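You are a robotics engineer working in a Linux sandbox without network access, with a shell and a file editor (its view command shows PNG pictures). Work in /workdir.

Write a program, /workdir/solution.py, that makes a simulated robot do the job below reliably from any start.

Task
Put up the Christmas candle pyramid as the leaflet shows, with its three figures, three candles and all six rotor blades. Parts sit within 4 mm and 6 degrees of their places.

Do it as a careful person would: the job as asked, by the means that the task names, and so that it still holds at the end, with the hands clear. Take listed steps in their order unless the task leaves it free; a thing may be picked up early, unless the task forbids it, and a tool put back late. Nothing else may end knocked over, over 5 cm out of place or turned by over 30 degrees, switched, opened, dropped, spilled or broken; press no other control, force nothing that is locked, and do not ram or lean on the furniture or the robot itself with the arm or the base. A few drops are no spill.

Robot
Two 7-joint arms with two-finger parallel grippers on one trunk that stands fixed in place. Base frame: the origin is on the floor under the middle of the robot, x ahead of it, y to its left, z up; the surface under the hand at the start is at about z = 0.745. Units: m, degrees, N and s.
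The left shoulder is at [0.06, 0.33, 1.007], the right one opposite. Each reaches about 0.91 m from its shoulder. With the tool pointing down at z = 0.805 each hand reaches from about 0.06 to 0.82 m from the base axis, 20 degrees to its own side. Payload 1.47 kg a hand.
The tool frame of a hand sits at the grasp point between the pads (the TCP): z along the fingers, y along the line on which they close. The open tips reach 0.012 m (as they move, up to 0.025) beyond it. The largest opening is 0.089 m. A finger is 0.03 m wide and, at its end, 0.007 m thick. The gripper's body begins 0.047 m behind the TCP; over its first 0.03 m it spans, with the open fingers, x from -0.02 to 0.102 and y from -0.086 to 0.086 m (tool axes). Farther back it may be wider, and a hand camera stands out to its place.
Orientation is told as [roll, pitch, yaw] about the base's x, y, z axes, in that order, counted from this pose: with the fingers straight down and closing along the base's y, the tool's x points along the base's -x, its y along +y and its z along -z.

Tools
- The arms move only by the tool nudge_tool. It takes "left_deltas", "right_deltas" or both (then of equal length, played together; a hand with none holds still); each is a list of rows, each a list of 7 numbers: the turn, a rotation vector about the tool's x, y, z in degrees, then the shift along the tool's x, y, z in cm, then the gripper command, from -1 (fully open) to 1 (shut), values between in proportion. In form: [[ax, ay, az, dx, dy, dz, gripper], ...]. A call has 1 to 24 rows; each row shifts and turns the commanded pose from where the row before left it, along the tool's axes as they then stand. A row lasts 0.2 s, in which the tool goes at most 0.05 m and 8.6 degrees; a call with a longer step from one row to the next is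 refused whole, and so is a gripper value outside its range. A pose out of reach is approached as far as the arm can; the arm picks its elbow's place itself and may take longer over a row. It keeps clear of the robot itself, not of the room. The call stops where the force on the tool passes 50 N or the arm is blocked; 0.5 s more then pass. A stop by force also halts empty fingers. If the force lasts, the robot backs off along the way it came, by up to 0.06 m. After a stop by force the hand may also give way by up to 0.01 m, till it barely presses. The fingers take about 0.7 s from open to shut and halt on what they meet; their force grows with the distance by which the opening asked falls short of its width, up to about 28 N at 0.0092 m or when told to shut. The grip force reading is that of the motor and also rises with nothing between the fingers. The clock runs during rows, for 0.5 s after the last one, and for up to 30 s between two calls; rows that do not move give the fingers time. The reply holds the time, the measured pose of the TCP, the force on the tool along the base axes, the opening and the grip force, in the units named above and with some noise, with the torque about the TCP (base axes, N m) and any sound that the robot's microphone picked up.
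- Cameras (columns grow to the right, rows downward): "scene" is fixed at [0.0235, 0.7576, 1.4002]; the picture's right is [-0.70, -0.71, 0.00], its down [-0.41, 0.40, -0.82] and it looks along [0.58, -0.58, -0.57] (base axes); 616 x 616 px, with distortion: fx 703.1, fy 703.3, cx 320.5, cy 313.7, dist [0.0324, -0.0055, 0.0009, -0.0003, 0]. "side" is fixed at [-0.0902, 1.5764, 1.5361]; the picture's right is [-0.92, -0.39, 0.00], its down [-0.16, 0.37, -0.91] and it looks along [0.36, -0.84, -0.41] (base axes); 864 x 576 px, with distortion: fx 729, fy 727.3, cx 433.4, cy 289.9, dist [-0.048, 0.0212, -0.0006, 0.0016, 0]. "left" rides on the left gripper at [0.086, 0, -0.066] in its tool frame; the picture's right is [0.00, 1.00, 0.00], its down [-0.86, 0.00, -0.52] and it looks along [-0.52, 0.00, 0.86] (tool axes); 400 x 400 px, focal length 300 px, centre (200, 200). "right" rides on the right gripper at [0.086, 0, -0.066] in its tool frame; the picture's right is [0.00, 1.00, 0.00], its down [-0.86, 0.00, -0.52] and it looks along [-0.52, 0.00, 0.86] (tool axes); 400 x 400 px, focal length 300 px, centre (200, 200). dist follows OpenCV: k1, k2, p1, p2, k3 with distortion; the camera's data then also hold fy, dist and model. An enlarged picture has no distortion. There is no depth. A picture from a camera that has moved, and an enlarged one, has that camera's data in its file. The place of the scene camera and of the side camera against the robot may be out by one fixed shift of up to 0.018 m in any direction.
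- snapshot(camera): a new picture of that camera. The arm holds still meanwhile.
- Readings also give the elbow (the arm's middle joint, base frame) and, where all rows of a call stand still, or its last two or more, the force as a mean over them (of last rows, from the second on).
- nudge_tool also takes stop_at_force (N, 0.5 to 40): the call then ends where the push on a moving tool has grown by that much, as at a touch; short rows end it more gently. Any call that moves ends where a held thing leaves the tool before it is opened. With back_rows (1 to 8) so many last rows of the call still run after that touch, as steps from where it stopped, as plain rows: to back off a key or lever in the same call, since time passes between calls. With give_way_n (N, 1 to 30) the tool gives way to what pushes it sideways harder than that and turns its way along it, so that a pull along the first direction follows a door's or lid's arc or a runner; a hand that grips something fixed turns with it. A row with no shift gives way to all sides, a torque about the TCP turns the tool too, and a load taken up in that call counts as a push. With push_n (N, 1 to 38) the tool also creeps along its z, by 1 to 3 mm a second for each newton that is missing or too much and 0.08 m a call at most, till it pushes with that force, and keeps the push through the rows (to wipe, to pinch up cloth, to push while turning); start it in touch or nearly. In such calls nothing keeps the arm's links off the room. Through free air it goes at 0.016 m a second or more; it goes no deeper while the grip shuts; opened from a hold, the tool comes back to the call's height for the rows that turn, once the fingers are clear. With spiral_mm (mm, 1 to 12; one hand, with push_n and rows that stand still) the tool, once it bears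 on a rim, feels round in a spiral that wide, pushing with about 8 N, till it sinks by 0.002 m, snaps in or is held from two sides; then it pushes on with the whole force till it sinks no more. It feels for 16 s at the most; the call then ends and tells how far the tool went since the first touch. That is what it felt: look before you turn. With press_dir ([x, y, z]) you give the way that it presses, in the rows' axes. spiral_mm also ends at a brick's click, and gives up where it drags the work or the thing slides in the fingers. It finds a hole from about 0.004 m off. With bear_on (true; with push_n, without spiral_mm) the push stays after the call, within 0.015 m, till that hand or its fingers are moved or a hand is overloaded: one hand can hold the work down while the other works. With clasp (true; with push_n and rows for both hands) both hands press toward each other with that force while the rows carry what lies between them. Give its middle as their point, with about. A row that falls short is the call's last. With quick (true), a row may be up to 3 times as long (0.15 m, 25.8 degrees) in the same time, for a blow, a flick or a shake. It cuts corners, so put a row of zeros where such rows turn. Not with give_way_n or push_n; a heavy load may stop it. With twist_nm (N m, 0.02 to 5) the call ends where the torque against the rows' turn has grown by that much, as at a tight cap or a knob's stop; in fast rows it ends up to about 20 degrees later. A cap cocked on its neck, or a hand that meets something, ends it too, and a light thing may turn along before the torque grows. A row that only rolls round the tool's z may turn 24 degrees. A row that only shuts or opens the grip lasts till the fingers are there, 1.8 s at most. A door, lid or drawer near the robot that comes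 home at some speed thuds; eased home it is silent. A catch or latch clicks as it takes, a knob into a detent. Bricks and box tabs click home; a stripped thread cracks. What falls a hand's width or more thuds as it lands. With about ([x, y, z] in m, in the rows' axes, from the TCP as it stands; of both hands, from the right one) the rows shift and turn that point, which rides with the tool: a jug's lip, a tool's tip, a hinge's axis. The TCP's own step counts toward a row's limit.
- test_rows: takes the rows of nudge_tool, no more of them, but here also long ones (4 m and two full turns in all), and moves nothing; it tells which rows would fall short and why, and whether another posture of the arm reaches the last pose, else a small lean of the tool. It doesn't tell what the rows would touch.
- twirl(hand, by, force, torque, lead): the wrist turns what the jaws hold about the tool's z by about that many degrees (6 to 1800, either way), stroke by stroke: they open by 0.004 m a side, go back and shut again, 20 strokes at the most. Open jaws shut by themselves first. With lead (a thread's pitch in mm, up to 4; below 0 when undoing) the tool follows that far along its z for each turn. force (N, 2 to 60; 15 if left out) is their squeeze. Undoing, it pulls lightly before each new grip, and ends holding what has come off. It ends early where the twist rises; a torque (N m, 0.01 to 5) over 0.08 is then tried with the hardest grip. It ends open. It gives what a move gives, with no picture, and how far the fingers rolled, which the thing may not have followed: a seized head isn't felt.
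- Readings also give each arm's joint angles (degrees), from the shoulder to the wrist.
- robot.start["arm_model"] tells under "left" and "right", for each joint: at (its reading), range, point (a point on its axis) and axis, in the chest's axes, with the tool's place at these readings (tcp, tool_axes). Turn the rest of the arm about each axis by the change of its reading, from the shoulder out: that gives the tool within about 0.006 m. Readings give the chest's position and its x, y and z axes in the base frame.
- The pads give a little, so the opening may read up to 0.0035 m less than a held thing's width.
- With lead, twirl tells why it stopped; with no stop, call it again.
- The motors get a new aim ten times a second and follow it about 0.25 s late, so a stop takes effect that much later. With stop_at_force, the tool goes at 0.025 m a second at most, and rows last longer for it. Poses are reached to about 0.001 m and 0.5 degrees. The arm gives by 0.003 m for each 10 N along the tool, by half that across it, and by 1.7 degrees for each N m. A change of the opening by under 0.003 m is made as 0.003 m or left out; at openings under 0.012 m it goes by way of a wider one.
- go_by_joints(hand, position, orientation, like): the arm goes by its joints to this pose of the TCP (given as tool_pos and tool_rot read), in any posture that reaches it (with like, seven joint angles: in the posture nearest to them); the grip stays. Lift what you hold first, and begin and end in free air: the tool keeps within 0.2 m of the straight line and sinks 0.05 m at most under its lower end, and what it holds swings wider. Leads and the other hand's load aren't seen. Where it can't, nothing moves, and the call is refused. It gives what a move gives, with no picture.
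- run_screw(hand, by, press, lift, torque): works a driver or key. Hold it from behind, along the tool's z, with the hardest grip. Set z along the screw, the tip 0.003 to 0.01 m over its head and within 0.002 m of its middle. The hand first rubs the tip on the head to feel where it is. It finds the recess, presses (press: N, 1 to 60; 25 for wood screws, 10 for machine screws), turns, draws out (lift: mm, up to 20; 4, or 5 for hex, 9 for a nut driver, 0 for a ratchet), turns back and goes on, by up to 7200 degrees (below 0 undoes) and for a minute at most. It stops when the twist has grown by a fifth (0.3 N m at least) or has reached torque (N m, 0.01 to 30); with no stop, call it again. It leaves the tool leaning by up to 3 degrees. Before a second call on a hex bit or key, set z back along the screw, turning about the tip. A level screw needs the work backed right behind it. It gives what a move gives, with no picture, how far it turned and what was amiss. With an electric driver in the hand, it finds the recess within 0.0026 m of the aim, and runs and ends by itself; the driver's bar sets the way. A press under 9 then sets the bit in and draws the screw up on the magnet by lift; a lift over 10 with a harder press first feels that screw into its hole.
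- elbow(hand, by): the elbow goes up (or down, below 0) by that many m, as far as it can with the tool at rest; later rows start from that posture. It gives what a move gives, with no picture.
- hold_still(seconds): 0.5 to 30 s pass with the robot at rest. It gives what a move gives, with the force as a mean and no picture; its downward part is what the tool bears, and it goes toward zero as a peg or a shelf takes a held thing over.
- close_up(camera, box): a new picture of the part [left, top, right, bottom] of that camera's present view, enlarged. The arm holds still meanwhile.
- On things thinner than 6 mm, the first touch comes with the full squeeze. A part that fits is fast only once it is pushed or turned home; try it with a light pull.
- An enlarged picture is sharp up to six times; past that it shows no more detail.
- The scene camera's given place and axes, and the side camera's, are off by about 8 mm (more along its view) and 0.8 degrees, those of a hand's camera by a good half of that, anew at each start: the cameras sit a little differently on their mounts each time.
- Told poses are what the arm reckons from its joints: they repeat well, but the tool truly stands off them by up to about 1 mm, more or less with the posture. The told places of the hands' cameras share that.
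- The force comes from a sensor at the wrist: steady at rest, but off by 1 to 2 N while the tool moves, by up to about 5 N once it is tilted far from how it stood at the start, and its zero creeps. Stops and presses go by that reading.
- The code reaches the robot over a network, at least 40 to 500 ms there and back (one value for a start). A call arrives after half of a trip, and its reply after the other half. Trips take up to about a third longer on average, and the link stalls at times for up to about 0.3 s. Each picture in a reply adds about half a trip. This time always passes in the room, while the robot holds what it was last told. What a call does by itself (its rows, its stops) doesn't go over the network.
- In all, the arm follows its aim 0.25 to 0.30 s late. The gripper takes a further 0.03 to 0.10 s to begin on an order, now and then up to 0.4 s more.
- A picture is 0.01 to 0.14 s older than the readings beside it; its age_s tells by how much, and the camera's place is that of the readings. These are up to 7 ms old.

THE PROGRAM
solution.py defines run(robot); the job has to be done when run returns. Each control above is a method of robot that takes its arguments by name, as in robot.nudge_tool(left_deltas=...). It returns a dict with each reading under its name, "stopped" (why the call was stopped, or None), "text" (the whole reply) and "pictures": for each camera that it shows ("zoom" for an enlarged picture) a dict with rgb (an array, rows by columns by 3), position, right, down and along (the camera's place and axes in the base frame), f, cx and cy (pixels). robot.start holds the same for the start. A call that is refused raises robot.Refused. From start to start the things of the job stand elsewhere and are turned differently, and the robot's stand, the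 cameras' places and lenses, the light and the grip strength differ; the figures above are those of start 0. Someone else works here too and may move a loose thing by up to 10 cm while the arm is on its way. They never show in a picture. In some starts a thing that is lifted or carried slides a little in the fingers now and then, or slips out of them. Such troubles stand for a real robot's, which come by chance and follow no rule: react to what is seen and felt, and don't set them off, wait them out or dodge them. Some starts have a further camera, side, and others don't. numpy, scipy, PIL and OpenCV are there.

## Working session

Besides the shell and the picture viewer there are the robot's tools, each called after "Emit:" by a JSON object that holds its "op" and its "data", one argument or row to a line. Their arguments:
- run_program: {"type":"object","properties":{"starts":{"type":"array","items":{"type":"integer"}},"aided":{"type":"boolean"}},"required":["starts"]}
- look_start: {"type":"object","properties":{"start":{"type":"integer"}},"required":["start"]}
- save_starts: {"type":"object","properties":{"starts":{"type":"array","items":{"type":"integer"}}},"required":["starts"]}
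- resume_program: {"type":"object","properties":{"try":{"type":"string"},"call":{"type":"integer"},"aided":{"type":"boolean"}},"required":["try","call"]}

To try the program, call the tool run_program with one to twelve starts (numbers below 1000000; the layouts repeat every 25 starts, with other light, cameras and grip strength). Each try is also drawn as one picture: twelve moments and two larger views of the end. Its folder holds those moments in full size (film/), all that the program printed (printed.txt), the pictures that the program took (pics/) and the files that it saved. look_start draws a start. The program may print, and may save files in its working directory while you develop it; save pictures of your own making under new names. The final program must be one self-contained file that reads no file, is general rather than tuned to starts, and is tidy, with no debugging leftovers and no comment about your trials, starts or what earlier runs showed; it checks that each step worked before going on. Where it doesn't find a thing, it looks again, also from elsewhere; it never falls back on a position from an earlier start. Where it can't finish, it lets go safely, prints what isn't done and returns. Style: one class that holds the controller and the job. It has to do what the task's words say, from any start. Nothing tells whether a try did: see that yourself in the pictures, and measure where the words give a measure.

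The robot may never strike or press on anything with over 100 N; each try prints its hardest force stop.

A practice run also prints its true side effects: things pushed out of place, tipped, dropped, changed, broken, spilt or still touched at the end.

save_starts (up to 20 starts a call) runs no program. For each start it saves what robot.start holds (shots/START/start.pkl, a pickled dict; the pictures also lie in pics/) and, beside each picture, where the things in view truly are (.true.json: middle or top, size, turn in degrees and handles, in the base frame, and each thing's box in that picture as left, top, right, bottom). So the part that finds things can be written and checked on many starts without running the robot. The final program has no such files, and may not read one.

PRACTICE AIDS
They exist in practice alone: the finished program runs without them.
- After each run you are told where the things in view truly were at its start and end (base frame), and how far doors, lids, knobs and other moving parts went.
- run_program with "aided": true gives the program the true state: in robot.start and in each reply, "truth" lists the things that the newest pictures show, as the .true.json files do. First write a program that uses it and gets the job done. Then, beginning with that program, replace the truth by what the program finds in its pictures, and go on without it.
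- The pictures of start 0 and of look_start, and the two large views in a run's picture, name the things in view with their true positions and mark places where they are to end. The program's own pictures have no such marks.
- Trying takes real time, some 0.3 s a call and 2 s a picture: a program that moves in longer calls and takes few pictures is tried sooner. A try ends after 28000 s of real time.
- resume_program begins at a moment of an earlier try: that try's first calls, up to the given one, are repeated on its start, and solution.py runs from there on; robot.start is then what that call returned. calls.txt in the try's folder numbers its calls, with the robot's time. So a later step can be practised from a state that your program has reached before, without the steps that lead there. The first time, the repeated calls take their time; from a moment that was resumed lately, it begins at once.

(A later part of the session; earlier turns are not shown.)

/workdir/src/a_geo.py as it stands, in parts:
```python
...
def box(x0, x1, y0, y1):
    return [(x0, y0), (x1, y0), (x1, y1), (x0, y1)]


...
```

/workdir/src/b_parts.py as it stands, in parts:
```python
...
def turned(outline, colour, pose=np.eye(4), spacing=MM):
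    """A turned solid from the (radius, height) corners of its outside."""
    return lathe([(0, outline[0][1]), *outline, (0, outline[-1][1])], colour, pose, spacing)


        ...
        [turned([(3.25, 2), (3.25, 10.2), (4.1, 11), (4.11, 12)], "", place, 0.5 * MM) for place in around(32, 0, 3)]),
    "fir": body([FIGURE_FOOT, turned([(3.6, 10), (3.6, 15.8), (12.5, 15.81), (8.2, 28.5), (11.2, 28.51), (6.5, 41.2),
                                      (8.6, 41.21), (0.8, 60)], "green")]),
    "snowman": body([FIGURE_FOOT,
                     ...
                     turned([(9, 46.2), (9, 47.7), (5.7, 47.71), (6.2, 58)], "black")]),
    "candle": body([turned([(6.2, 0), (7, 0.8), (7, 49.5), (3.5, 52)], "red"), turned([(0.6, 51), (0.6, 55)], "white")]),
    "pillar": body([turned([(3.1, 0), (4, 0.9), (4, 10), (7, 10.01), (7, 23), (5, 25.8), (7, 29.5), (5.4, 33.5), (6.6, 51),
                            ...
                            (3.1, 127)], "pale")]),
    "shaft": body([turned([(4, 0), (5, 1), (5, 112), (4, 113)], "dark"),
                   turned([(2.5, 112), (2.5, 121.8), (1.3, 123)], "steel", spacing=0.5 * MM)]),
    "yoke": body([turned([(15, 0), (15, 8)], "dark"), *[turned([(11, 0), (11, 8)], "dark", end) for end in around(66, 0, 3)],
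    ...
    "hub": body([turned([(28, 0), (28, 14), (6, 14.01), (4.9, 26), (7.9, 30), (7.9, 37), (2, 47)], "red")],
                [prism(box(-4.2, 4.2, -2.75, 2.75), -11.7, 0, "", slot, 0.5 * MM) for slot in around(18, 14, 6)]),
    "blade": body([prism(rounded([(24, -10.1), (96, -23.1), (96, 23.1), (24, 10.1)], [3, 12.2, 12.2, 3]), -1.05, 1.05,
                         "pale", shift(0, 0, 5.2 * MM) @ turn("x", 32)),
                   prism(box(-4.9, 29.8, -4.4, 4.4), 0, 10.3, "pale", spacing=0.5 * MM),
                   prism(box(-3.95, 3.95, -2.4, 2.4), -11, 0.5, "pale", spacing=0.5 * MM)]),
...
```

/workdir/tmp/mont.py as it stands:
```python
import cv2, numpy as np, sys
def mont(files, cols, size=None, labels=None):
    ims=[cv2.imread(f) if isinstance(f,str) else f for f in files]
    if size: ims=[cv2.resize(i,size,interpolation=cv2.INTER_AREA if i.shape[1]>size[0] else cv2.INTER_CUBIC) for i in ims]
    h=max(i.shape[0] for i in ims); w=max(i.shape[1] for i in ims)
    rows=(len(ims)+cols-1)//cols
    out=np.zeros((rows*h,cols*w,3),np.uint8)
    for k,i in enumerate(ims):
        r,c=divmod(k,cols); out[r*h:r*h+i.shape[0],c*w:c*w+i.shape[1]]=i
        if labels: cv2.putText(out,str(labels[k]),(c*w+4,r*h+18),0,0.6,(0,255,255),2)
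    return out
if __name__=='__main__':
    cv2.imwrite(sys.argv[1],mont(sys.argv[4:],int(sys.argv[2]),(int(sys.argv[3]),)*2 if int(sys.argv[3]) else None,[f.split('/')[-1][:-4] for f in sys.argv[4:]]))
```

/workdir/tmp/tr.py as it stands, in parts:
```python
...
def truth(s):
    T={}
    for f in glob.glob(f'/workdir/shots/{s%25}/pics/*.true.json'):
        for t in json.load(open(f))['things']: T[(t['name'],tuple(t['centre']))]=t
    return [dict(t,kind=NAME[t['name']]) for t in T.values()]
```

```bash
cd /workdir && cat tmp/dev.py tmp/mk.py tmp/m1.py tmp/show.py tmp/d2.py tmp/tr.py tmp/t2.py; ls runs runs/015_start20 | head -60; du -sh runs shots; df -h . | tail -1
```

```text
# ======================================================== development only
import pickle, time, traceback, base64, zlib
TRACE = open('trace.txt', 'w'); PICS = []; FITS = []; T0 = time.time(); CALLS = [0]; B = [None]
def p6(T): return ' '.join(f'{v:.2f}' for v in np.r_[T[:3, 3] * 1e3, Rotation.from_matrix(T[:3, :3]).as_euler('xyz', degrees=True)])
def log(*a): print(f'[{CALLS[0]} {time.time() - T0:.0f}s cpu{time.process_time():.0f}]', *a, file=TRACE, flush=True)
class Proxy:
    def __init__(s, r): s.r = r; s.start = r.start; s.Refused = r.Refused
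    def __getattr__(s, n):
        def call(**k):
            CALLS[0] += 1; out = getattr(s.r, n)(**k)
            if out.get('stopped'): log('   STOPPED', n, out['stopped'])
            if 'truth' in out: s.truth = out['truth']
            if 'heard' in out['text'] or 'sound' in out['text']: log('   SOUND', [l for l in out['text'].split('\n') if 'heard' in l or 'sound' in l])
            return out
        return call
NAMES = {id(s): k for k, s in SHAPES.items()}; NAMES[id(FINGER)] = 'finger'
_fit = fit; QUIET = [0]
def fit(sights, pose, spread, frame=None, others=(), search=True):
    out, sup = _fit(sights, pose, spread, frame, others, search)
    if sights and not QUIET[0] and NAMES[id(sights[0][1])] != 'finger':
        d = out @ inverse(pose); m = apply(pose, sights[0][1].middle)
        log(f'  fit#{len(FITS)}', NAMES[id(sights[0][1])], 'pics', sorted({v.n for v, _, _ in sights}), f'sup {sup:.2f} moved', ((apply(d, m) - m) * 1e3).round(2), Rotation.from_matrix(d[:3, :3]).as_rotvec(degrees=True).round(1), '->', p6(out))
        FITS.append(dict(sights=[(v.n, NAMES[id(s)], o) for v, s, o in sights], start=pose, pose=out, spread=spread, frame=frame, others=[(NAMES[id(s)], p) for s, p in others]))
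    return out, sup
_detect = detect
def detect(kind, views, centre, reach, known, luck):
    QUIET[0] += 1; out = _detect(kind, views, centre, reach, known, luck); QUIET[0] -= 1
    log('  detect', kind, [v.n for v in views][::max(1, len(views) - 1)], [(round(float(t.merit), 2), *(t.pose[:3, 3] * 1e3).round().astype(int).tolist(), round(angle_between(t.pose[:3, 2], UP))) for t in out[:KIT[kind] + 1]])
    return out
def wrap(name, before=None, after=None):
    if not hasattr(PyramidBuilder, name): return
    old = getattr(PyramidBuilder, name)
    def new(s, *a, **k):
        if before: before(s, *a, **k)
        try: out = old(s, *a, **k)
        except Setback as e:
            if not hasattr(e, 'told'): e.told = 1; log('SETBACK in', name, ':', e)
            raise
        if after: after(s, out, *a, **k)
        return out
    setattr(PyramidBuilder, name, new)
def keep(s, v, hand, points=None):
    v.n = len(PICS); PICS.append(dict(jpg=cv2.imencode('.png', v.rgb)[1], pose=v.pose, f=v.f, centre=v.centre, tool=v.tool, gap=v.gap, hand=hand, load=(s.held[hand].kind, s.held[hand].in_hand.copy()) if s.held[hand] else None))
wrap('picture', after=keep)
wrap('calibrate', after=lambda s, o, h: log('calibrate', h, round(o, 2), p6(s.mount_error[h])))
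def desc(T): return f'az {heading(T[:3, 2]):.0f} lean {angle_between(T[:3, 2], -UP):.0f} cam {"up" if T[2, 0] > 0 else "low"}'
wrap('take', before=lambda s, p: log('TAKE', p.thing.kind, p6(p.thing.pose), p.hand, f'cost {p.cost:.2f}', desc(p.thing.pose @ p.grip), '=>', desc(p.tool), 'goal', p.goal), after=lambda s, o, p: log('  lifted gap', s.gap(p.hand), 'F', s.force(p.hand)))
wrap('insert', before=lambda s, h, g, d, *a: log('  insert from', p6(inverse(shift(*g[:3, 3])) @ s.tool(h) @ inverse(g) @ shift(*g[:3, 3])), 'F', s.force(h)), after=lambda s, o, h, g, d, *a: log('  inserted', o, p6(inverse(shift(*g[:3, 3])) @ s.tool(h) @ inverse(g) @ shift(*g[:3, 3])), 'F', s.force(h)))
for n in ('place', 'move', 'swing', 'nudge', 'install', 'outlooks'): wrap(n)
def state_of(b):
    ix = {id(t): i for i, t in enumerate(b.things)}
    d = {k: v for k, v in b.__dict__.items() if k not in ('robot', 'state', 'things', 'held')}
    d['things'] = [{**{k: v for k, v in t.__dict__.items() if k != 'shape'}, 'parent': ix.get(id(t.parent))} for t in b.things]
    d['held'] = {h: ix.get(id(t)) for h, t in b.held.items()}; d['calls'] = CALLS[0]
    return d
def checkpoint(b, tag=''):
    pickle.dump(state_of(b), open(f'ck{CALLS[0]}.pkl', 'wb')); log('checkpoint', tag)
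def restore(robot, d):
    b = PyramidBuilder.__new__(PyramidBuilder); CALLS[0] = d.pop('calls'); b.__dict__.update(d); b.robot = robot; b.state = robot.start
    b.things = [Record(shape=SHAPES[t['kind']], **t) for t in d['things']]
    for t in b.things: t.parent = None if t.parent is None else b.things[t.parent]
    b.held = {h: None if i is None else b.things[i] for h, i in d['held'].items()}
    return b
wrap('install', after=lambda s, o, *a: checkpoint(s))
wrap('take_stock', after=lambda s, o, *a: (log('missing', s.missing()), checkpoint(s)))
def run(robot):
    robot = Proxy(robot)
    b = B[0] = restore(robot, pickle.loads(zlib.decompress(base64.b64decode(RESUME)))) if RESUME else PyramidBuilder(robot)
    try: main(b)
    except BaseException: log(traceback.format_exc()); print(traceback.format_exc()[-300:])
    finally: pickle.dump(dict(pics=PICS, fits=FITS, state=state_of(b)), open('log.pkl', 'wb')); log('end')
import sys,glob,base64,zlib
src=''.join(open(f).read() for f in sorted(glob.glob('/workdir/src/*.py')))
if len(sys.argv)>1:
    ck=base64.b64encode(zlib.compress(open(sys.argv[2],'rb').read())).decode() if len(sys.argv)>2 else ''
    src+=open('/workdir/tmp/dev.py').read()+f'RESUME = {ck!r}\n'+open(sys.argv[1]).read()
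open('/workdir/solution.py','w').write(src); compile(src,'s','exec')
def main(b):
    if not RESUME:
        b.get_ready(); b.take_stock()
    for kinds in ORDER:
        while any(not t.parent for t in b.all_of(*kinds)):
            b.install(kinds)
exec(open('/workdir/tmp/o.py').read())
SH=dict(SHAPES,finger=FINGER)
def load(run): return pickle.load(open(glob.glob(f'/workdir/runs/{run}/log.pkl')[0],'rb'))
def vw(L,n):
    d=L['pics'][n]; v=make_view(cv2.imdecode(d['jpg'],1),d['pose'],d['f'],d['centre'],d['tool'],d['gap']); v.n=n; v.side=d['hand']; v.load=d['load']; return v
def showfit(L,k,scale=1.5,which=-1):
    F=L['fits'][k]; n=sorted({s[0] for s in F['sights']})[which]; v=vw(L,n)
    if v.load and v.load[0]!=F['sights'][0][1]: v.hand.append((SH[v.load[0]],v.tool@v.load[1]))
    im=cv2.resize(v.rgb[...,::-1],None,fx=scale,fy=scale,interpolation=cv2.INTER_CUBIC)
    for m,s,o in F['sights']:
        if m==n:
            p,w=visible_edges(v,SH[s],F['pose']@o,[(SH[a],b) for a,b in F['others']],500)
            for u in (project(v,p)+.5)*scale-.5: cv2.circle(im,tuple(np.round(u*8).astype(int).tolist()),5,(255,255,0),-1,cv2.LINE_AA,3)
    cv2.putText(im,f'#{k} p{n}',(4,16),0,.55,(0,255,255),2); return im
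if __name__=='__main__':
    L=load(sys.argv[1]); sc=float(sys.argv[3])
    ims=[cv2.resize(vw(L,int(a[1:])).rgb[...,::-1],None,fx=sc,fy=sc) if a[0]=='p' else showfit(L,int(a),sc) for a in sys.argv[4:]]
    cv2.imwrite('/workdir/tmp/a.png',mont(ims,int(sys.argv[2])))
__name__='x'; exec(open('tmp/d1.py').read())
luck=np.random.default_rng(0)
for s in map(int,sys.argv[1:]):
    t0=time.time(); D,V=prep(s); T=truth(s); known=[]
    centre=np.array([t['centre'] for t in T if t['kind']=='plinth'][0]); out=[]
    for kind,n in KIT.items():
        line=''; tr=[t for t in T if t['kind']==kind]; have=0
        for rnd in range(3):
            F=detect(kind,V,centre,0.65,known,luck)
            for i,f in enumerate(F):
                m=apply(f.pose,f.shape.middle); e=min([norm(m-t['centre']) for t in tr]+[9])*1e3
                ok=have<n and (f.score>(0.14 if kind=='pillar' else 0.19) or rnd==2)
                line+=('' if ok else ' |')+f" {f.score*100:.0f}/{f.support*100:.0f}"+(f"e{e:.0f}" if 5<e<999 and kind not in ('blade','yoke') else '')+('' if ok else f"t{angle_between(f.pose[:3,2],UP):.0f}|")
                if not ok: break
                known.append(f); have+=1
                for v in V: explain(v,f)
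            if have==n: break
            line+=' R'
        out.append(kind[:5]+line)
    print(s,round(time.time()-t0),'; '.join(out[4:]),flush=True)
    pickle.dump([(k.kind,k.pose) for k in known],open(f'tmp/known{s}.pkl','wb'))
    ims=[draw(v,[(k.shape,k.pose) for k in known]) for v in V]; cv2.imwrite(f'tmp/det{s}.png',mont(ims,5))
NAME={'pyramid plinth':'plinth','turntable':'turntable','wooden snowman':'snowman','wooden fir':'fir','slim red candle':'candle','turned pillar':'pillar','pyramid shaft':'shaft','three-armed yoke':'yoke','rotor hub':'hub','rotor blade':'blade'}
def truth(s):
    T={}
    for f in glob.glob(f'/workdir/shots/{s%25}/pics/*.true.json'):
        for t in json.load(open(f))['things']: T[(t['name'],tuple(t['centre']))]=t
    return [dict(t,kind=NAME[t['name']]) for t in T.values()]
exec(open('tmp/o.py').read())
# offline planner smoke test
D,V=survey(25); st=pickle.load(open('shots/0/start.pkl','rb'))
b=PyramidBuilder(Record(start=st))
b.things=[Record(kind=k,shape=SHAPES[k],pose=P,parent=None,seat=None,failures=0) for k,P in pickle.load(open('tmp/known25.pkl','rb'))]
def desc(T): return f'az {heading(T[:3, 2]):.0f} lean {angle_between(T[:3, 2], -UP):.0f} cam {"up" if T[2, 0] > 0 else "low"}'
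for kinds in ORDER:
    for t in b.all_of(*kinds):
        t0=time.time(); parent,seats=b.free_seats(t.kind); p=b.plan(t,[parent.pose@s for s in seats],SEATS[t.kind][2]+.02)
        print(t.kind,p6(t.pose),round(time.time()-t0,1),p and (p.hand,round(p.cost,2),desc(t.pose@p.grip),desc(p.tool)))
        i=p.goal if p else 0
        t.parent,t.seat,t.pose=parent,seats[i],parent.pose@seats[i]
runs:
002_start1
004_start0
005_start0
006_start0
007_start0
008_start0
009_start0
010_start20
011_start0
012_start0
013_start0
013_start23
014_start25
014_start26
014_start27
014_start30
014_start31
014_start33
014_start36
014_start38
014_start40
014_start43
014_start46
014_start48
015_start20
015_start46
016_start20

runs/015_start20:
calls.txt
ck223.pkl
ck246.pkl
ck270.pkl
ck298.pkl
ck326.pkl
ck351.pkl
ck375.pkl
ck402.pkl
ck429.pkl
ck456.pkl
ck485.pkl
ck512.pkl
ck543.pkl
ck568.pkl
ck596.pkl
film
film.png
log.pkl
pics
printed.txt
solution.py
trace.txt
502M	runs
130M	shots
/dev/vda        252G  2.2G   79G   3% /
```

View /workdir/start0/pics/000_scene.png

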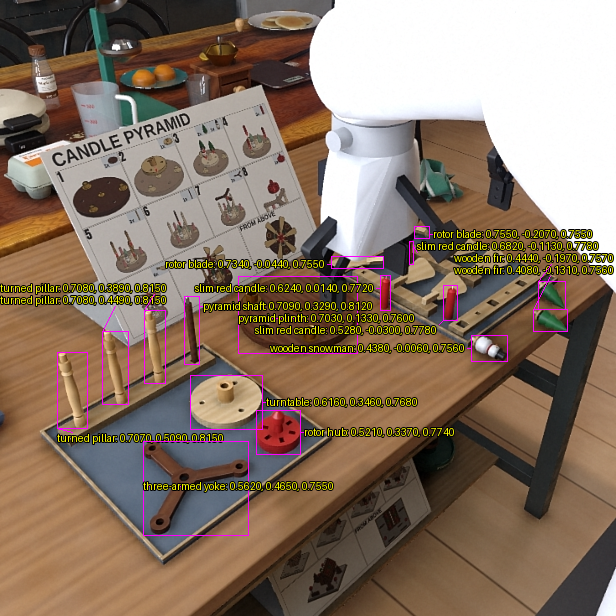

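```bash
cd /workdir && cat tmp/o.py; grep -v "fit#" runs/015_start20/trace.txt | cut -c1-230 | head -120
```

```text
import sys,pickle,json,glob,time,os
sys.path.insert(0,'/workdir/tmp')
from mont import mont
for f in sorted(glob.glob('/workdir/src/*.py')): exec(compile(open(f).read(),f,'exec'))
def toview(d):
    if 'make_view' in globals(): return make_view(d['rgb'],d['pose'],d['f'],d['centre'],d['tool'],d['gap'])
    return Record(rgb=d['rgb'],tone=cv2.GaussianBlur(np.log(d['rgb'].astype(np.float32)+25),(0,0),0.7),pose=d['pose'],f=d['f'],centre=d['centre'],tool=d['tool'],gap=d['gap'],hand=[(FINGER,d['tool']@p) for p in finger_poses(d['gap'])])
def draw(view,items,scale=1,others=(),im=None,col=(255,255,0)):
    if im is None: im=cv2.resize(view.rgb[...,::-1],None,fx=scale,fy=scale,interpolation=cv2.INTER_CUBIC)
    for sh,pose in items:
        p,w=visible_edges(view,sh,pose,others,1500)
        for u in (project(view,p)+.5)*scale-.5: cv2.circle(im,tuple(np.round(u*8).astype(int).tolist()),4,col,-1,cv2.LINE_AA,3)
    return im
def survey(s):
    D=pickle.load(open(f'runs/014_start{s}/log.pkl','rb')); return D,[toview(d) for d in D['log'] if d['f']<310]
STARTS=[25, 26, 27, 30, 31, 33, 36, 38, 40, 43, 46, 48]
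def p6(T): return np.r_[T[:3,3]*1e3,Rotation.from_matrix(T[:3,:3]).as_euler('xyz',degrees=True)].round(2)
np.set_printoptions(suppress=True,linewidth=200)
[19 27s cpu4] calibrate right 0.77 5.58 -2.97 -2.57 0.26 -0.26 -0.21
[31 42s cpu5] calibrate left 0.58 -4.66 9.40 -1.82 0.21 -0.10 -0.68
[41 55s cpu7] calibrate left 0.75 -4.60 9.68 3.46 0.13 -0.27 -0.59
[68 96s cpu15]   detect plinth [12, 21] [(0.26, 609, 101, 746, 0)]
[68 102s cpu21]   detect frame tray [12, 21] [(0.32, 601, 374, 745, 0), (0.22, 602, -175, 745, 0)]
[68 107s cpu26]   detect blade tray [12, 21] [(0.29, 601, -175, 745, 0)]
[68 110s cpu29]   detect leaflet [12, 21] [(0.34, 843, 94, 746, 0), (0.13, 854, 174, 742, 0)]
[97 180s cpu38]   detect turntable [12, 26] [(0.28, 612, 302, 751, 0)]
[97 188s cpu46]   detect hub [12, 26] [(0.26, 516, 290, 751, 0)]
[97 197s cpu55]   detect yoke [12, 26] [(0.2, 537, 420, 750, 0), (0.03, 745, 577, 767, 32)]
[97 206s cpu63]   detect blade [12, 26] [(0.32, 621, -280, 769, 144), (0.29, 759, -92, 765, 145), (0.29, 699, -68, 766, 4), (0.26, 633, -68, 766, 5), (0.25, 567, -67, 766, 4), (0.21, 567, -189, 766, 4)]
[97 211s cpu69]   detect candle [12, 26] [(0.24, 524, -91, 753, 0), (0.12, 497, -154, 805, 180), (0.11, 497, -236, 755, 2), (0.06, 496, -236, 803, 149)]
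[97 215s cpu73]   detect candle [12, 26] [(0.14, 496, -236, 804, 179), (0.1, 497, -154, 755, 1)]
[97 219s cpu77]   detect candle [12, 26] [(0.15, 496, -236, 804, 179), (0.12, 496, -153, 807, 176), (0.06, 496, -154, 806, 156)]
[113 264s cpu79]   detect candle [27, 28] [(0.15, 497, -237, 755, 2), (0.06, 490, -243, 768, 95), (0.05, 490, -234, 766, 91)]
[130 293s cpu82]   detect candle [29, 30] [(0.14, 496, -154, 755, 1), (0.05, 540, -166, 759, 85), (0.04, 515, -119, 763, 83)]
[130 296s cpu85]   detect fir [12, 26] [(0.16, 497, -196, 753, 1), (0.14, 497, -278, 752, 1), (0.06, 796, -462, 756, 41)]
[130 298s cpu88]   detect fir [12, 26] [(0.14, 497, -278, 753, 2), (0.13, 497, -196, 752, 1), (0.09, 782, -448, 752, 4)]
[130 301s cpu90]   detect fir [12, 26] [(0.15, 497, -196, 752, 1), (0.14, 497, -278, 753, 2), (0.09, 782, -447, 752, 3)]
[147 332s cpu92]   detect fir [31, 32] [(0.21, 495, -197, 753, 1), (0.04, 490, -204, 761, 1)]
[164 359s cpu95]   detect fir [33, 34] [(0.2, 496, -279, 752, 1)]
[164 362s cpu99]   detect snowman [12, 26] [(0.17, 580, -34, 746, 2), (0.03, 987, -90, 754, 63)]
[164 365s cpu101]   detect pillar [12, 26] [(0.08, 700, 407, 752, 1), (0.07, 703, 348, 752, 0), (0.07, 698, 468, 752, 1), (0.06, 632, 668, 773, 102)]
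[164 367s cpu103]   detect pillar [12, 26] [(0.08, 703, 348, 752, 0), (0.08, 700, 408, 752, 1), (0.07, 699, 468, 752, 1), (0.06, 631, 663, 776, 104)]
[164 369s cpu106]   detect pillar [12, 26] [(0.08, 703, 348, 752, 0), (0.07, 699, 468, 752, 1), (0.07, 700, 408, 752, 1), (0.05, 843, -449, 752, 20)]
[180 404s cpu108]   detect pillar [35, 36] [(0.11, 701, 348, 752, 0), (0.04, 716, 337, 753, 9), (0.03, 784, 400, 793, 110), (0.02, 761, 385, 771, 37)]
[193 426s cpu111]   detect pillar [37, 38] [(0.09, 696, 469, 751, 0), (0.02, 759, 531, 801, 113), (0.02, 733, 502, 764, 27), (0.02, 677, 481, 746, 64)]
[193 429s cpu114]   detect pillar [12, 26] [(0.08, 700, 408, 752, 1), (0.06, 627, 651, 784, 106), (0.05, 630, 664, 776, 103), (0.05, 763, 666, 774, 101)]
[206 453s cpu118]   detect pillar [39, 40] [(0.12, 699, 408, 751, 0), (0.02, 770, 463, 744, 64), (0.02, 722, 394, 748, 13), (0.02, 713, 415, 748, 2)]
[223 478s cpu122]   detect pillar [41, 42] [(0.02, 708, 690, 769, 93), (0.02, 716, 699, 763, 95), (0.02, 672, 711, 759, 5), (0.01, 591, 704, 750, 66)]
[223 482s cpu126]   detect shaft [12, 26] [(0.16, 705, 287, 750, 0), (0.08, 765, 571, 756, 96)]
[223 482s cpu126] missing ['pillar']
[223 482s cpu126] checkpoint 
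[223 483s cpu127] TAKE turntable 611.71 302.07 750.91 -0.18 0.27 -177.91 left cost 0.54 az 36 lean 0 cam up => az -82 lean 0 cam up goal 0
[234 505s cpu128]   lifted gap 0.022 F [-0.1  0.1 -0.9]
[242 518s cpu129]   insert from -0.27 0.47 11.23 -0.02 0.09 0.15 F [-0.1 -0.1 -0.7]
[243 521s cpu129]   inserted None 0.13 0.57 -0.67 -0.02 0.09 0.15 F [ 0.  -0.1 -1. ]
[246 525s cpu129] checkpoint 
[246 557s cpu161] TAKE fir 495.29 -196.51 752.69 -0.62 0.42 -19.47 left cost 1.59 az -143 lean 1 cam up => az -50 lean 0 cam up goal 0
[257 589s cpu162]   lifted gap 0.0245 F [-0.1 -0.2 -0.5]
[266 604s cpu163]   insert from 0.61 -0.40 11.72 -0.00 0.18 -0.02 F [-0.2  0.2 -0.7]
[267 608s cpu163]    STOPPED nudge_tool stopped in row 14 (left hand): the force on the tool changed by as much as was asked; the commanded pose now lies on the row's line, as far along as the tool got
[267 608s cpu163]   inserted None 0.71 0.20 0.42 -0.00 0.18 -0.02 F [0.3 0.  0. ]
[270 612s cpu163] checkpoint 
[270 641s cpu184] TAKE fir 495.75 -278.57 752.31 -0.47 0.47 -42.41 right cost 1.60 az -177 lean 1 cam low => az -46 lean 0 cam low goal 0
[284 679s cpu185]   lifted gap 0.0248 F [ 0.2 -0.6  0.2]
[294 699s cpu186]   insert from 0.16 -0.41 10.46 0.36 -0.11 0.12 F [ 0.2 -0.1  0.6]
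[295 703s cpu186]    STOPPED nudge_tool stopped in row 13 (right hand): the force on the tool changed by as much as was asked; the commanded pose now lies on the row's line, as far along as the tool got
[295 703s cpu186]   inserted None -0.24 0.89 0.16 -0.01 0.09 0.12 F [-0.3  2.1  1.3]
[298 708s cpu186] checkpoint 
[298 719s cpu194] TAKE snowman 579.95 -34.21 745.50 -0.22 -1.57 84.54 left cost 1.75 az 90 lean 12 cam up => az 18 lean 10 cam up goal 0
[313 745s cpu195]   lifted gap 0.0223 F [-0.1  0.  -0.4]
[322 763s cpu197]   insert from -0.25 0.23 11.32 -0.02 0.06 -0.19 F [ 0.2  0.2 -0.4]
[323 768s cpu197]   inserted None -0.35 0.23 -0.08 0.03 -0.14 -0.19 F [1.7 1.  2.4]
[326 772s cpu197] checkpoint 
[326 783s cpu204] TAKE candle 497.01 -236.54 754.75 1.73 0.36 -76.77 left cost 0.35 az -60 lean 20 cam up => az -24 lean 20 cam up goal 2
[338 806s cpu205]   lifted gap 0.014 F [ 0.2 -0.2 -0.6]
[347 822s cpu206]   insert from -0.36 0.02 15.74 0.08 -0.01 0.14 F [ 0.1 -0.1 -0.5]
[348 827s cpu206]    STOPPED nudge_tool stopped in row 18 (left hand): the force on the tool changed by as much as was asked; the commanded pose now lies on the row's line, as far along as the tool got
[348 827s cpu206]   inserted None 0.34 0.02 2.34 0.08 -0.01 0.14 F [0.5 0.  0.1]
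[351 832s cpu207] checkpoint 
[351 836s cpu211] TAKE candle 524.01 -91.39 753.18 0.47 0.08 128.20 left cost 0.38 az -45 lean 10 cam up => az -10 lean 10 cam up goal 0
[361 854s cpu211]   lifted gap 0.0137 F [ 0.3 -0.1 -0.6]
[371 873s cpu213]   insert from 0.16 0.87 15.67 -0.12 0.01 -0.10 F [ 0.  -0.1  0. ]
[372 878s cpu213]    STOPPED nudge_tool stopped in row 17 (left hand): the force on the tool changed by as much as was asked; the commanded pose now lies on the row's line, as far along as the tool got
[372 878s cpu213]   inserted None 0.36 0.27 2.57 0.19 0.06 -0.05 F [ 0.8 -0.4  0.3]
[375 883s cpu213] checkpoint 
[375 885s cpu215] TAKE candle 495.93 -153.60 754.73 -1.09 -0.12 154.17 left cost 0.38 az -47 lean 19 cam up => az 80 lean 20 cam up goal 0
[387 904s cpu216]   lifted gap 0.0137 F [ 0.3 -0.1 -0.4]
[398 926s cpu217]   insert from -0.60 -0.63 16.07 0.22 -0.05 -0.00 F [ 0.2 -0.2 -0.2]
[399 931s cpu217]    STOPPED nudge_tool stopped in row 16 (left hand): the force on the tool changed by as much as was asked; the commanded pose now lies on the row's line, as far along as the tool got
[399 931s cpu217]   inserted None -0.40 0.37 2.57 -0.19 -0.07 -0.24 F [0.5 1.  0.3]
[402 936s cpu218] checkpoint 
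[402 938s cpu219] TAKE shaft 704.90 286.91 750.22 0.41 -0.21 -81.57 left cost 0.36 az -4 lean 20 cam up => az -29 lean 20 cam up goal 0
[415 957s cpu220]   lifted gap 0.0101 F [ 0.4  0.  -0.4]
[424 972s cpu222]   insert from 0.14 0.59 23.35 -0.17 -0.20 -0.06 F [ 0.3  0.  -0.4]
[426 981s cpu222]   inserted None 0.44 0.19 -1.55 -0.07 -0.02 -0.06 F [ 0.4  0.  -0.3]
[429 985s cpu222] checkpoint 
[429 987s cpu223] TAKE yoke 537.02 419.61 750.11 -0.09 -0.34 2.07 left cost 2.35 az 1 lean 5 cam up => az -114 lean 5 cam up goal 0
[442 1007s cpu225]   lifted gap 0.016 F [ 0.2 -0.2 -0.5]
[451 1025s cpu227]   insert from 0.44 0.81 35.89 -0.03 -0.20 0.21 F [ 0.6  0.  -0.3]
[453 1038s cpu227]   inserted None -0.36 0.61 -2.21 0.09 0.07 0.18 F [ 0.4 -0.3 -0.5]
[456 1043s cpu227] checkpoint 
[456 1044s cpu228] TAKE hub 515.87 290.36 751.01 -0.21 -0.35 -87.26 left cost 0.35 az 107 lean 20 cam up => az -18 lean 20 cam up goal 0
[471 1072s cpu230]   lifted gap 0.0157 F [ 0.1 -0.2 -0.3]
[481 1098s cpu232]   insert from -0.05 0.10 13.53 0.17 -0.08 0.09 F [ 0.4 -0.3 -0.3]
[482 1104s cpu232]   inserted None -0.25 0.00 -1.97 0.17 -0.08 0.09 F [ 0.2 -0.4 -0.4]
[485 1109s cpu233] checkpoint 
[485 1126s cpu250] TAKE blade 632.76 -67.56 766.27 -3.64 3.04 -89.57 right cost 2.08 az 102 lean 18 cam up => az 28 lean 15 cam up goal 1
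[498 1160s cpu251]   lifted gap 0.0088 F [0.4 0.2 1.4]
[508 1180s cpu253]   insert from -0.28 -0.30 14.28 0.15 -0.13 0.09 F [0.4 0.2 1. ]
[509 1185s cpu253]   inserted None -0.08 0.20 0.68 0.24 -0.30 0.09 F [ 0.4 -0.2  4. ]
[512 1190s cpu253] checkpoint 
[512 1219s cpu274] TAKE blade 567.25 -67.44 765.67 -2.78 2.65 -89.88 left cost 2.45 az 110 lean 8 cam up => az -89 lean 5 cam up goal 4
[527 1261s cpu276]   lifted gap 0.0088 F [ 0.3 -0.1 -0.3]
[539 1287s cpu278]   insert from -0.36 -0.35 14.78 -0.08 -0.15 -0.23 F [ 0.4  0.  -0.1]
[540 1292s cpu278]   inserted None 0.44 -0.65 -0.82 -0.19 -0.25 0.27 F [0.2 0.  2.8]
[543 1299s cpu279] checkpoint 
[543 1317s cpu293] TAKE blade 566.99 -189.27 765.66 -3.30 2.17 -90.08 right cost 2.60 az -104 lean 13 cam up => az -17 lean 20 cam up goal 2
[556 1358s cpu294]   lifted gap 0.0092 F [1.  0.4 0.4]
[564 1377s cpu297]   insert from 0.29 -0.37 14.07 0.01 -0.11 -0.00 F [0.9 0.  1. ]
[565 1384s cpu297]   inserted None 0.59 0.63 -2.03 0.07 -0.03 -0.00 F [ 0.5 -0.2  3.4]
[568 1391s cpu297] checkpoint 
[568 1397s cpu302] TAKE blade 699.06 -67.66 765.92 -3.15 3.01 -89.75 right cost 3.15 az 93 lean 48 cam up => az 80 lean 44 cam up goal 1
[583 1434s cpu305]   lifted gap 0.0092 F [ 0.7 -0.5  1.8]
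[592 1458s cpu307]   insert from -0.40 0.43 13.49 -0.19 -0.15 0.04 F [ 0.6 -0.5  1.9]
[593 1463s cpu307]    STOPPED nudge_tool stopped in row 8 (right hand): the force on the tool changed by as much as was asked; the commanded pose now lies on the row's line, as far along as the tool got
[593 1463s cpu307]   inserted None 0.60 -0.57 10.49 0.01 -0.36 -0.07 F [ 0.6 -0.7  3.6]
[596 1470s cpu308] checkpoint 
[596 1470s cpu308] SETBACK in install : no plan
[596 1470s cpu308] Traceback (most recent call last):
  File "solution.py", line 1391, in run
    try: main(b)
         ~~~~^^^
  File "solution.py", line 1400, in main
    b.install(kinds)
    ~~~~~~~~~^^^^^^^
  File "solution.py", line 1357, in new
    try: out = old(s, *a, **k)
               ~~~^^^^^^^^^^^^
```

View /workdir/runs/015_start20/film.png

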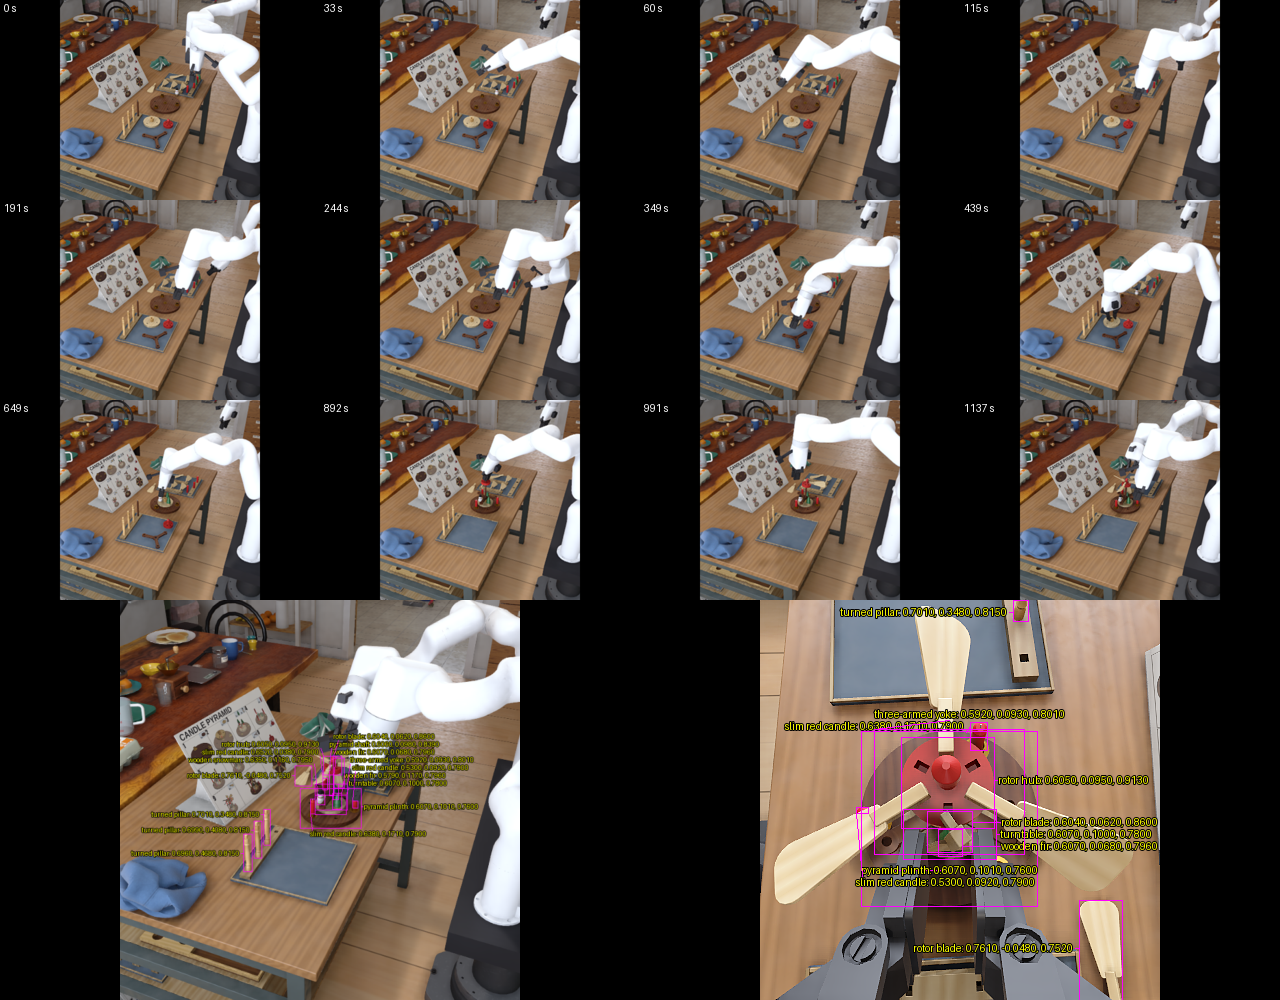

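```bash
cd /workdir && for d in runs/01[456]_*; do echo $d $(wc -l < $d/calls.txt) $(stat -c '%y' $d/solution.py | cut -c12-19) $(stat -c '%y' $d/log.pkl | cut -c12-19) $(stat -c '%y' $d/film.png | cut -c12-19) $(ls $d/pics | wc -l); done; tail -3 runs/015_start20/calls.txt; cat runs/014_start25/printed.txt | tail -5; grep -v "fit#" runs/015_start46/trace.txt | cut -c1-200 | tail -42
```

```text
runs/014_start25 58 06:33:32 06:38:58 00:00:00 44
runs/014_start26 57 06:33:42 06:39:00 00:00:00 44
runs/014_start27 58 06:33:43 06:39:03 00:00:00 44
runs/014_start30 58 06:35:06 06:39:06 00:00:00 44
runs/014_start31 60 06:36:13 06:39:09 00:00:00 44
runs/014_start33 57 06:35:09 06:39:12 00:00:00 44
runs/014_start36 60 06:36:10 06:39:16 00:00:00 44
runs/014_start38 60 06:36:11 06:39:19 00:00:00 44
runs/014_start40 57 06:35:07 06:39:22 00:00:00 44
runs/014_start43 58 06:35:05 06:39:25 00:00:00 44
runs/014_start46 59 06:33:44 06:39:27 00:00:00 44
runs/014_start48 64 06:35:59 06:39:29 00:00:00 44
runs/015_start20 596 07:15:02 07:39:35 00:00:00 290
runs/015_start46 365 07:15:01 07:29:45 00:00:00 170
runs/016_start20 101 07:43:11 07:44:57 00:00:00 8
594 1133.5 s nudge_tool
595 1136.3 s nudge_tool
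596 1136.5 s close_up
[0.8, 0.82] 10
[272 680s cpu189]   lifted gap 0.0248 F [ 0.2 -0.5  0. ]
[281 695s cpu191]   insert from 0.36 -0.07 10.00 -0.07 0.26 0.18 F [ 0.3 -0.3  0.4]
[282 698s cpu191]    STOPPED nudge_tool stopped in row 10 (left hand): the force on the tool changed by as much as was asked; the commanded pose now lies on the row's line, as far along as the tool go
[282 698s cpu191]   inserted None 0.26 -0.87 5.20 -0.19 0.32 0.17 F [ 0.  -1.9  1.1]
[285 703s cpu191] checkpoint 
[285 715s cpu199] TAKE fir 496.30 -228.09 751.95 -0.51 -0.73 71.96 left cost 1.82 az -94 lean 9 cam up => az 17 lean 10 cam up goal 0
[297 735s cpu199]   lifted gap 0.0243 F [ 0.  -0.5  0.4]
[307 754s cpu201]   insert from -0.17 -0.89 11.83 0.16 0.07 -0.37 F [-0.1 -0.6  0.4]
[308 758s cpu201]    STOPPED nudge_tool stopped in row 10 (left hand): the force on the tool changed by as much as was asked; the commanded pose now lies on the row's line, as far along as the tool go
[308 758s cpu201]   inserted None 0.43 0.61 5.53 0.16 0.07 0.13 F [ 0.  -0.6  0.6]
[311 763s cpu202] checkpoint 
[311 770s cpu207] TAKE candle 496.37 -186.27 753.65 0.57 0.37 -69.20 left cost 0.36 az -49 lean 20 cam up => az -25 lean 20 cam up goal 2
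[323 793s cpu208]   lifted gap 0.0135 F [ 0.1 -0.6  0.2]
[332 809s cpu209]   insert from 0.45 0.52 16.43 -0.21 0.26 -0.01 F [-0.5 -0.9  0.5]
[333 815s cpu209]    STOPPED nudge_tool stopped in row 19 (left hand): the force on the tool changed by as much as was asked; the commanded pose now lies on the row's line, as far along as the tool go
[333 815s cpu209]   inserted None 0.45 -0.08 2.43 -0.02 -0.26 0.41 F [ 0.1 -0.8  1.5]
[336 819s cpu210] checkpoint 
[336 826s cpu214] TAKE candle 453.41 -81.98 747.10 0.44 -0.40 -147.20 right cost 0.36 az 142 lean 20 cam up => az 50 lean 20 cam up goal 1
[351 851s cpu215]   lifted gap 0.0135 F [ 0.   0.3 -0.1]
[361 870s cpu216]   insert from -0.74 0.43 16.88 0.16 0.07 -0.33 F [0.1 0.2 0.5]
[362 875s cpu216]    STOPPED nudge_tool stopped in row 19 (right hand): the force on the tool changed by as much as was asked; the commanded pose now lies on the row's line, as far along as the tool g
[362 875s cpu216]   inserted None -0.54 0.73 1.78 0.16 0.07 0.17 F [0.3 0.1 1.2]
[365 880s cpu216] checkpoint 
[365 882s cpu218] SETBACK in install : no plan
[365 882s cpu218] Traceback (most recent call last):
  File "solution.py", line 1391, in run
    try: main(b)
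         ~~~~^^^
  File "solution.py", line 1400, in main
    b.install(kinds)
    ~~~~~~~~~^^^^^^^
  File "solution.py", line 1357, in new
    try: out = old(s, *a, **k)
               ~~~^^^^^^^^^^^^
  File "solution.py", line 1357, in new
    try: out = old(s, *a, **k)
               ~~~^^^^^^^^^^^^
  File "solution.py", line 1306, in install
    raise Setback("no plan")
<run_path>.Setback: no plan

[365 882s cpu218] end
```

```bash
cd /workdir && cat > tmp/q1.py <<'E'
exec(open('tmp/o.py').read()); exec(open('tmp/tr.py').read())
print(truth(0)[0])
for s in range(25):
    T=truth(s); pl=[t for t in T if t['kind']=='plinth'][0]
    print(s,'plinth',pl['centre'][:2],' | '.join(f"{t['kind'][:3]} {[round(c*1e3) for c in t['centre']]} {t.get('tilt',t.get('tilted',''))}" for t in T if t['kind'] in('fir','snowman','blade')))
E
python3 tmp/q1.py | cut -c1-330
```

```text
{'name': 'pyramid plinth', 'centre': [0.703, 0.133, 0.76], 'size': [0.19, 0.19, 0.031], 'yaw': 0.0, 'tilt': 0, 'foot_top_z': [0.745, 0.776], 'box': [33, 235, 164, 333], 'kind': 'plinth'}
0 plinth [0.703, 0.133] sno [438, -6, 756] 94 | fir [408, -131, 756] 94 | fir [444, -197, 757] 111 | bla [734, -44, 755] 29 | bla [755, -207, 755] 34
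1 plinth [0.686, -0.045] sno [455, -416, 774] 0 | fir [496, -346, 782] 0 | fir [505, -532, 756] 94 | bla [715, -232, 765] 1 | bla [788, -401, 752] 34
2 plinth [0.688, 0.055] sno [465, -36, 756] 94 | fir [414, -261, 756] 94 | fir [525, -406, 756] 94 | bla [728, -175, 754] 32 | bla [783, -293, 752] 34
3 plinth [0.625, 0.05] sno [469, -122, 756] 97 | fir [546, -246, 782] 0 | fir [505, -337, 775] 0 | bla [748, -163, 767] 3 | bla [808, -140, 752] 34
4 plinth [0.681, 0.05] sno [496, -163, 781] 0 | fir [435, -241, 756] 94 | fir [496, -328, 782] 0 | bla [799, -318, 752] 34 | bla [698, -285, 767] 3
5 plinth [0.571, 0.04] sno [541, -410, 756] 94 | fir [496, -246, 782] 0 | fir [444, -335, 757] 111 | bla [698, -163, 767] 3 | bla [796, -305, 752] 34
6 plinth [0.684, 0.056] sno [496, -163, 781] 0 | fir [496, -246, 782] 0 | fir [496, -328, 782] 0 | bla [759, -105, 757] 4 | bla [859, -255, 752] 34
7 plinth [0.702, 0.008] sno [546, -213, 781] 0 | fir [522, -312, 781] 0 | fir [513, -439, 756] 94 | bla [748, -213, 767] 3 | bla [748, -335, 767] 3
8 plinth [0.69, -0.048] sno [474, -146, 756] 94 | fir [496, -346, 782] 0 | fir [498, -535, 756] 94 | bla [776, -389, 752] 34 | bla [698, -385, 767] 3
9 plinth [0.69, 0.101] sno [510, -56, 774] 0 | fir [593, -246, 763] 92 | fir [526, -311, 775] 0 | bla [754, -93, 767] 3 | bla [775, -214, 757] 33
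10 plinth [0.68, -0.022] sno [496, -213, 781] 0 | fir [544, -331, 769] 66 | fir [496, -378, 782] 0 | bla [786, -328, 752] 34 | bla [698, -335, 767] 3
11 plinth [0.619, 0.162] sno [496, -63, 781] 0 | fir [455, -114, 775] 0 | fir [412, -273, 756] 94 | bla [724, -16, 763] 27 | bla [698, -185, 767] 3
12 plinth [0.688, 0.093] sno [460, 16, 756] 95 | fir [445, -311, 757] 111 | fir [556, -360, 756] 94 | bla [698, -113, 767] 3 | bla [743, -310, 752] 43
13 plinth [0.593, 0.15] sno [546, -63, 781] 0 | fir [588, -25, 769] 65 | fir [729, -245, 781] 0 | bla [748, -63, 767] 3 | bla [846, -125, 752] 34
14 plinth [0.556, 0.062] sno [496, -163, 781] 0 | fir [430, -228, 756] 94 | fir [496, -328, 782] 0 | bla [742, -161, 760] 8 | bla [698, -285, 767] 3
15 plinth [0.596, -0.083] sno [496, -263, 781] 0 | fir [496, -346, 782] 0 | fir [489, -465, 775] 0 | bla [747, -248, 755] 32 | bla [709, -434, 758] 33
16 plinth [0.576, 0.018] sno [734, -267, 780] 0 | fir [546, -296, 782] 0 | fir [546, -378, 782] 0 | bla [798, -151, 753] 24 | bla [837, -328, 752] 34
17 plinth [0.603, 0.069] sno [533, -102, 781] 1 | fir [546, -246, 782] 0 | fir [546, -328, 782] 0 | bla [796, -148, 755] 65 | bla [765, -310, 758] 33
18 plinth [0.672, 0.113] sno [505, -82, 774] 0 | fir [563, -231, 782] 0 | fir [563, -313, 782] 0 | bla [839, -200, 752] 34 | bla [765, -272, 767] 3
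19 plinth [0.701, 0.047] sno [546, -163, 781] 0 | fir [546, -246, 782] 0 | fir [537, -433, 756] 94 | bla [748, -163, 767] 3 | bla [787, -295, 755] 41
20 plinth [0.607, 0.101] sno [578, -35, 774] 0 | fir [496, -196, 782] 0 | fir [496, -278, 782] 0 | bla [698, -113, 767] 3 | bla [761, -48, 752] 34
21 plinth [0.654, 0.168] sno [496, -63, 781] 0 | fir [496, -146, 782] 0 | fir [496, -228, 782] 0 | bla [759, -19, 756] 29 | bla [713, -237, 757] 36
22 plinth [0.592, 0.013] sno [495, -259, 781] 0 | fir [476, -74, 756] 94 | fir [551, -394, 764] 88 | bla [731, -202, 755] 35 | bla [753, -325, 755] 34
23 plinth [0.558, -0.434] sno [306, -466, 781] 0 | fir [303, -536, 764] 84 | fir [243, -472, 775] 0 | bla [481, -627, 755] 34 | bla [362, -709, 762] 13
24 plinth [0.642, 0.103] sno [496, -113, 781] 0 | fir [455, -155, 775] 0 | fir [687, -294, 781] 0 | bla [698, -113, 767] 3 | bla [776, -235, 755] 14
```

```bash
cd /workdir && cp -r src tmp/src_old1 && python3 - <<'E'
import re
s=open('src/b_parts.py').read()
s=s.replace('''turned([(3.6, 10), (3.6, 15.8), (12.5, 15.81), (8.2, 28.5), (11.2, 28.51), (6.5, 41.2),
                                      (8.6, 41.21), (0.8, 60)], "green")]),''','''turned([(3.6, 10), (3.6, 16.1), (13.1, 16.11), (7.2, 28.8), (11.7, 28.81), (7.2, 41.9),
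                                      (8.8, 41.91), (0.8, 60)], "green")]),''')
s=s.replace('[turned([(6.2, 0), (7, 0.8), (7, 49.5), (3.5, 52)], "red"), turned([(0.6, 51), (0.6, 55)], "white")]','[turned([(6.2, 0), (7, 0.8), (7, 51.8), (4, 54.8)], "red"), turned([(0.7, 54), (0.7, 60.5)], "white")]')
s=s.replace('[turned([(4, 0), (5, 1), (5, 112), (4, 113)], "dark"),\n                   turned([(2.5, 112), (2.5, 121.8), (1.3, 123)]','[turned([(4, 0), (5, 1), (5, 111.5), (4.3, 112.2)], "dark"),\n                   turned([(2.5, 111), (2.5, 122.2), (1.3, 123.4)]')
s=s.replace('box(-4.2, 4.2, -2.75, 2.75), -11.7, 0,','box(-4.2, 4.2, -2.75, 2.75), -14, 0,').replace('box(-4.9, 29.8, -4.4, 4.4)','box(-4.5, 29.5, -4.4, 4.4)')
open('src/b_parts.py','w').write(s)
E
cat tmp/d1.py; sed -n 1,200p src/b_parts.py | grep -n "candle\|shaft\|fir" | cut -c1-170
```

```text
exec(open('tmp/o.py').read()); exec(open('tmp/tr.py').read())
def prep(s):
    D,V=survey(s); hands=[d['hand'] for d in D['log'] if d['f']<310]
    for h in HANDS:
        mine=[v for v,k in zip(V,hands) if k==h]
        if mine:
            w=table_tint(mine)
            for v in mine: study(v,w)
    return D,V
if __name__=='__main__':
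    s=int(sys.argv[1]); t0=time.time(); D,V=prep(s); print(time.time()-t0); T=truth(s)
    centre=np.array([t['centre'] for t in T if t['kind']=='plinth'][0])
    for kind in sys.argv[2:] or SHAPES:
        t0=time.time(); C=candidates(kind,V,centre,0.65,40000); sh=SHAPES[kind]
        print(kind,round(time.time()-t0,1),[(np.round(np.array(t['centre'])*1e3).tolist(),t['tilt']) for t in T if t['kind']==kind])
        seen=[]
        for sc,P in C:
            m=apply(P,sh.middle)
            if any(norm(m-q)<0.02 for q in seen): continue
            seen.append(m); print('    ',round(sc,3),(m*1e3).round(),round(angle_between(P[:3,2],UP)),round(heading(P[:3,0])))
            if len(seen)>(7 if kind=='blade' else 3): break
10:def around(radius, height, count, first=0):
11:    return [turn("z", first + 360 * i / count) @ shift(radius * MM, 0, height * MM) for i in range(count)]
32:    "fir": body([FIGURE_FOOT, turned([(3.6, 10), (3.6, 16.1), (13.1, 16.11), (7.2, 28.8), (11.7, 28.81), (7.2, 41.9),
39:    "candle": body([turned([(6.2, 0), (7, 0.8), (7, 51.8), (4, 54.8)], "red"), turned([(0.7, 54), (0.7, 60.5)], "white")]),
43:    "shaft": body([turned([(4, 0), (5, 1), (5, 111.5), (4.3, 112.2)], "dark"),
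```

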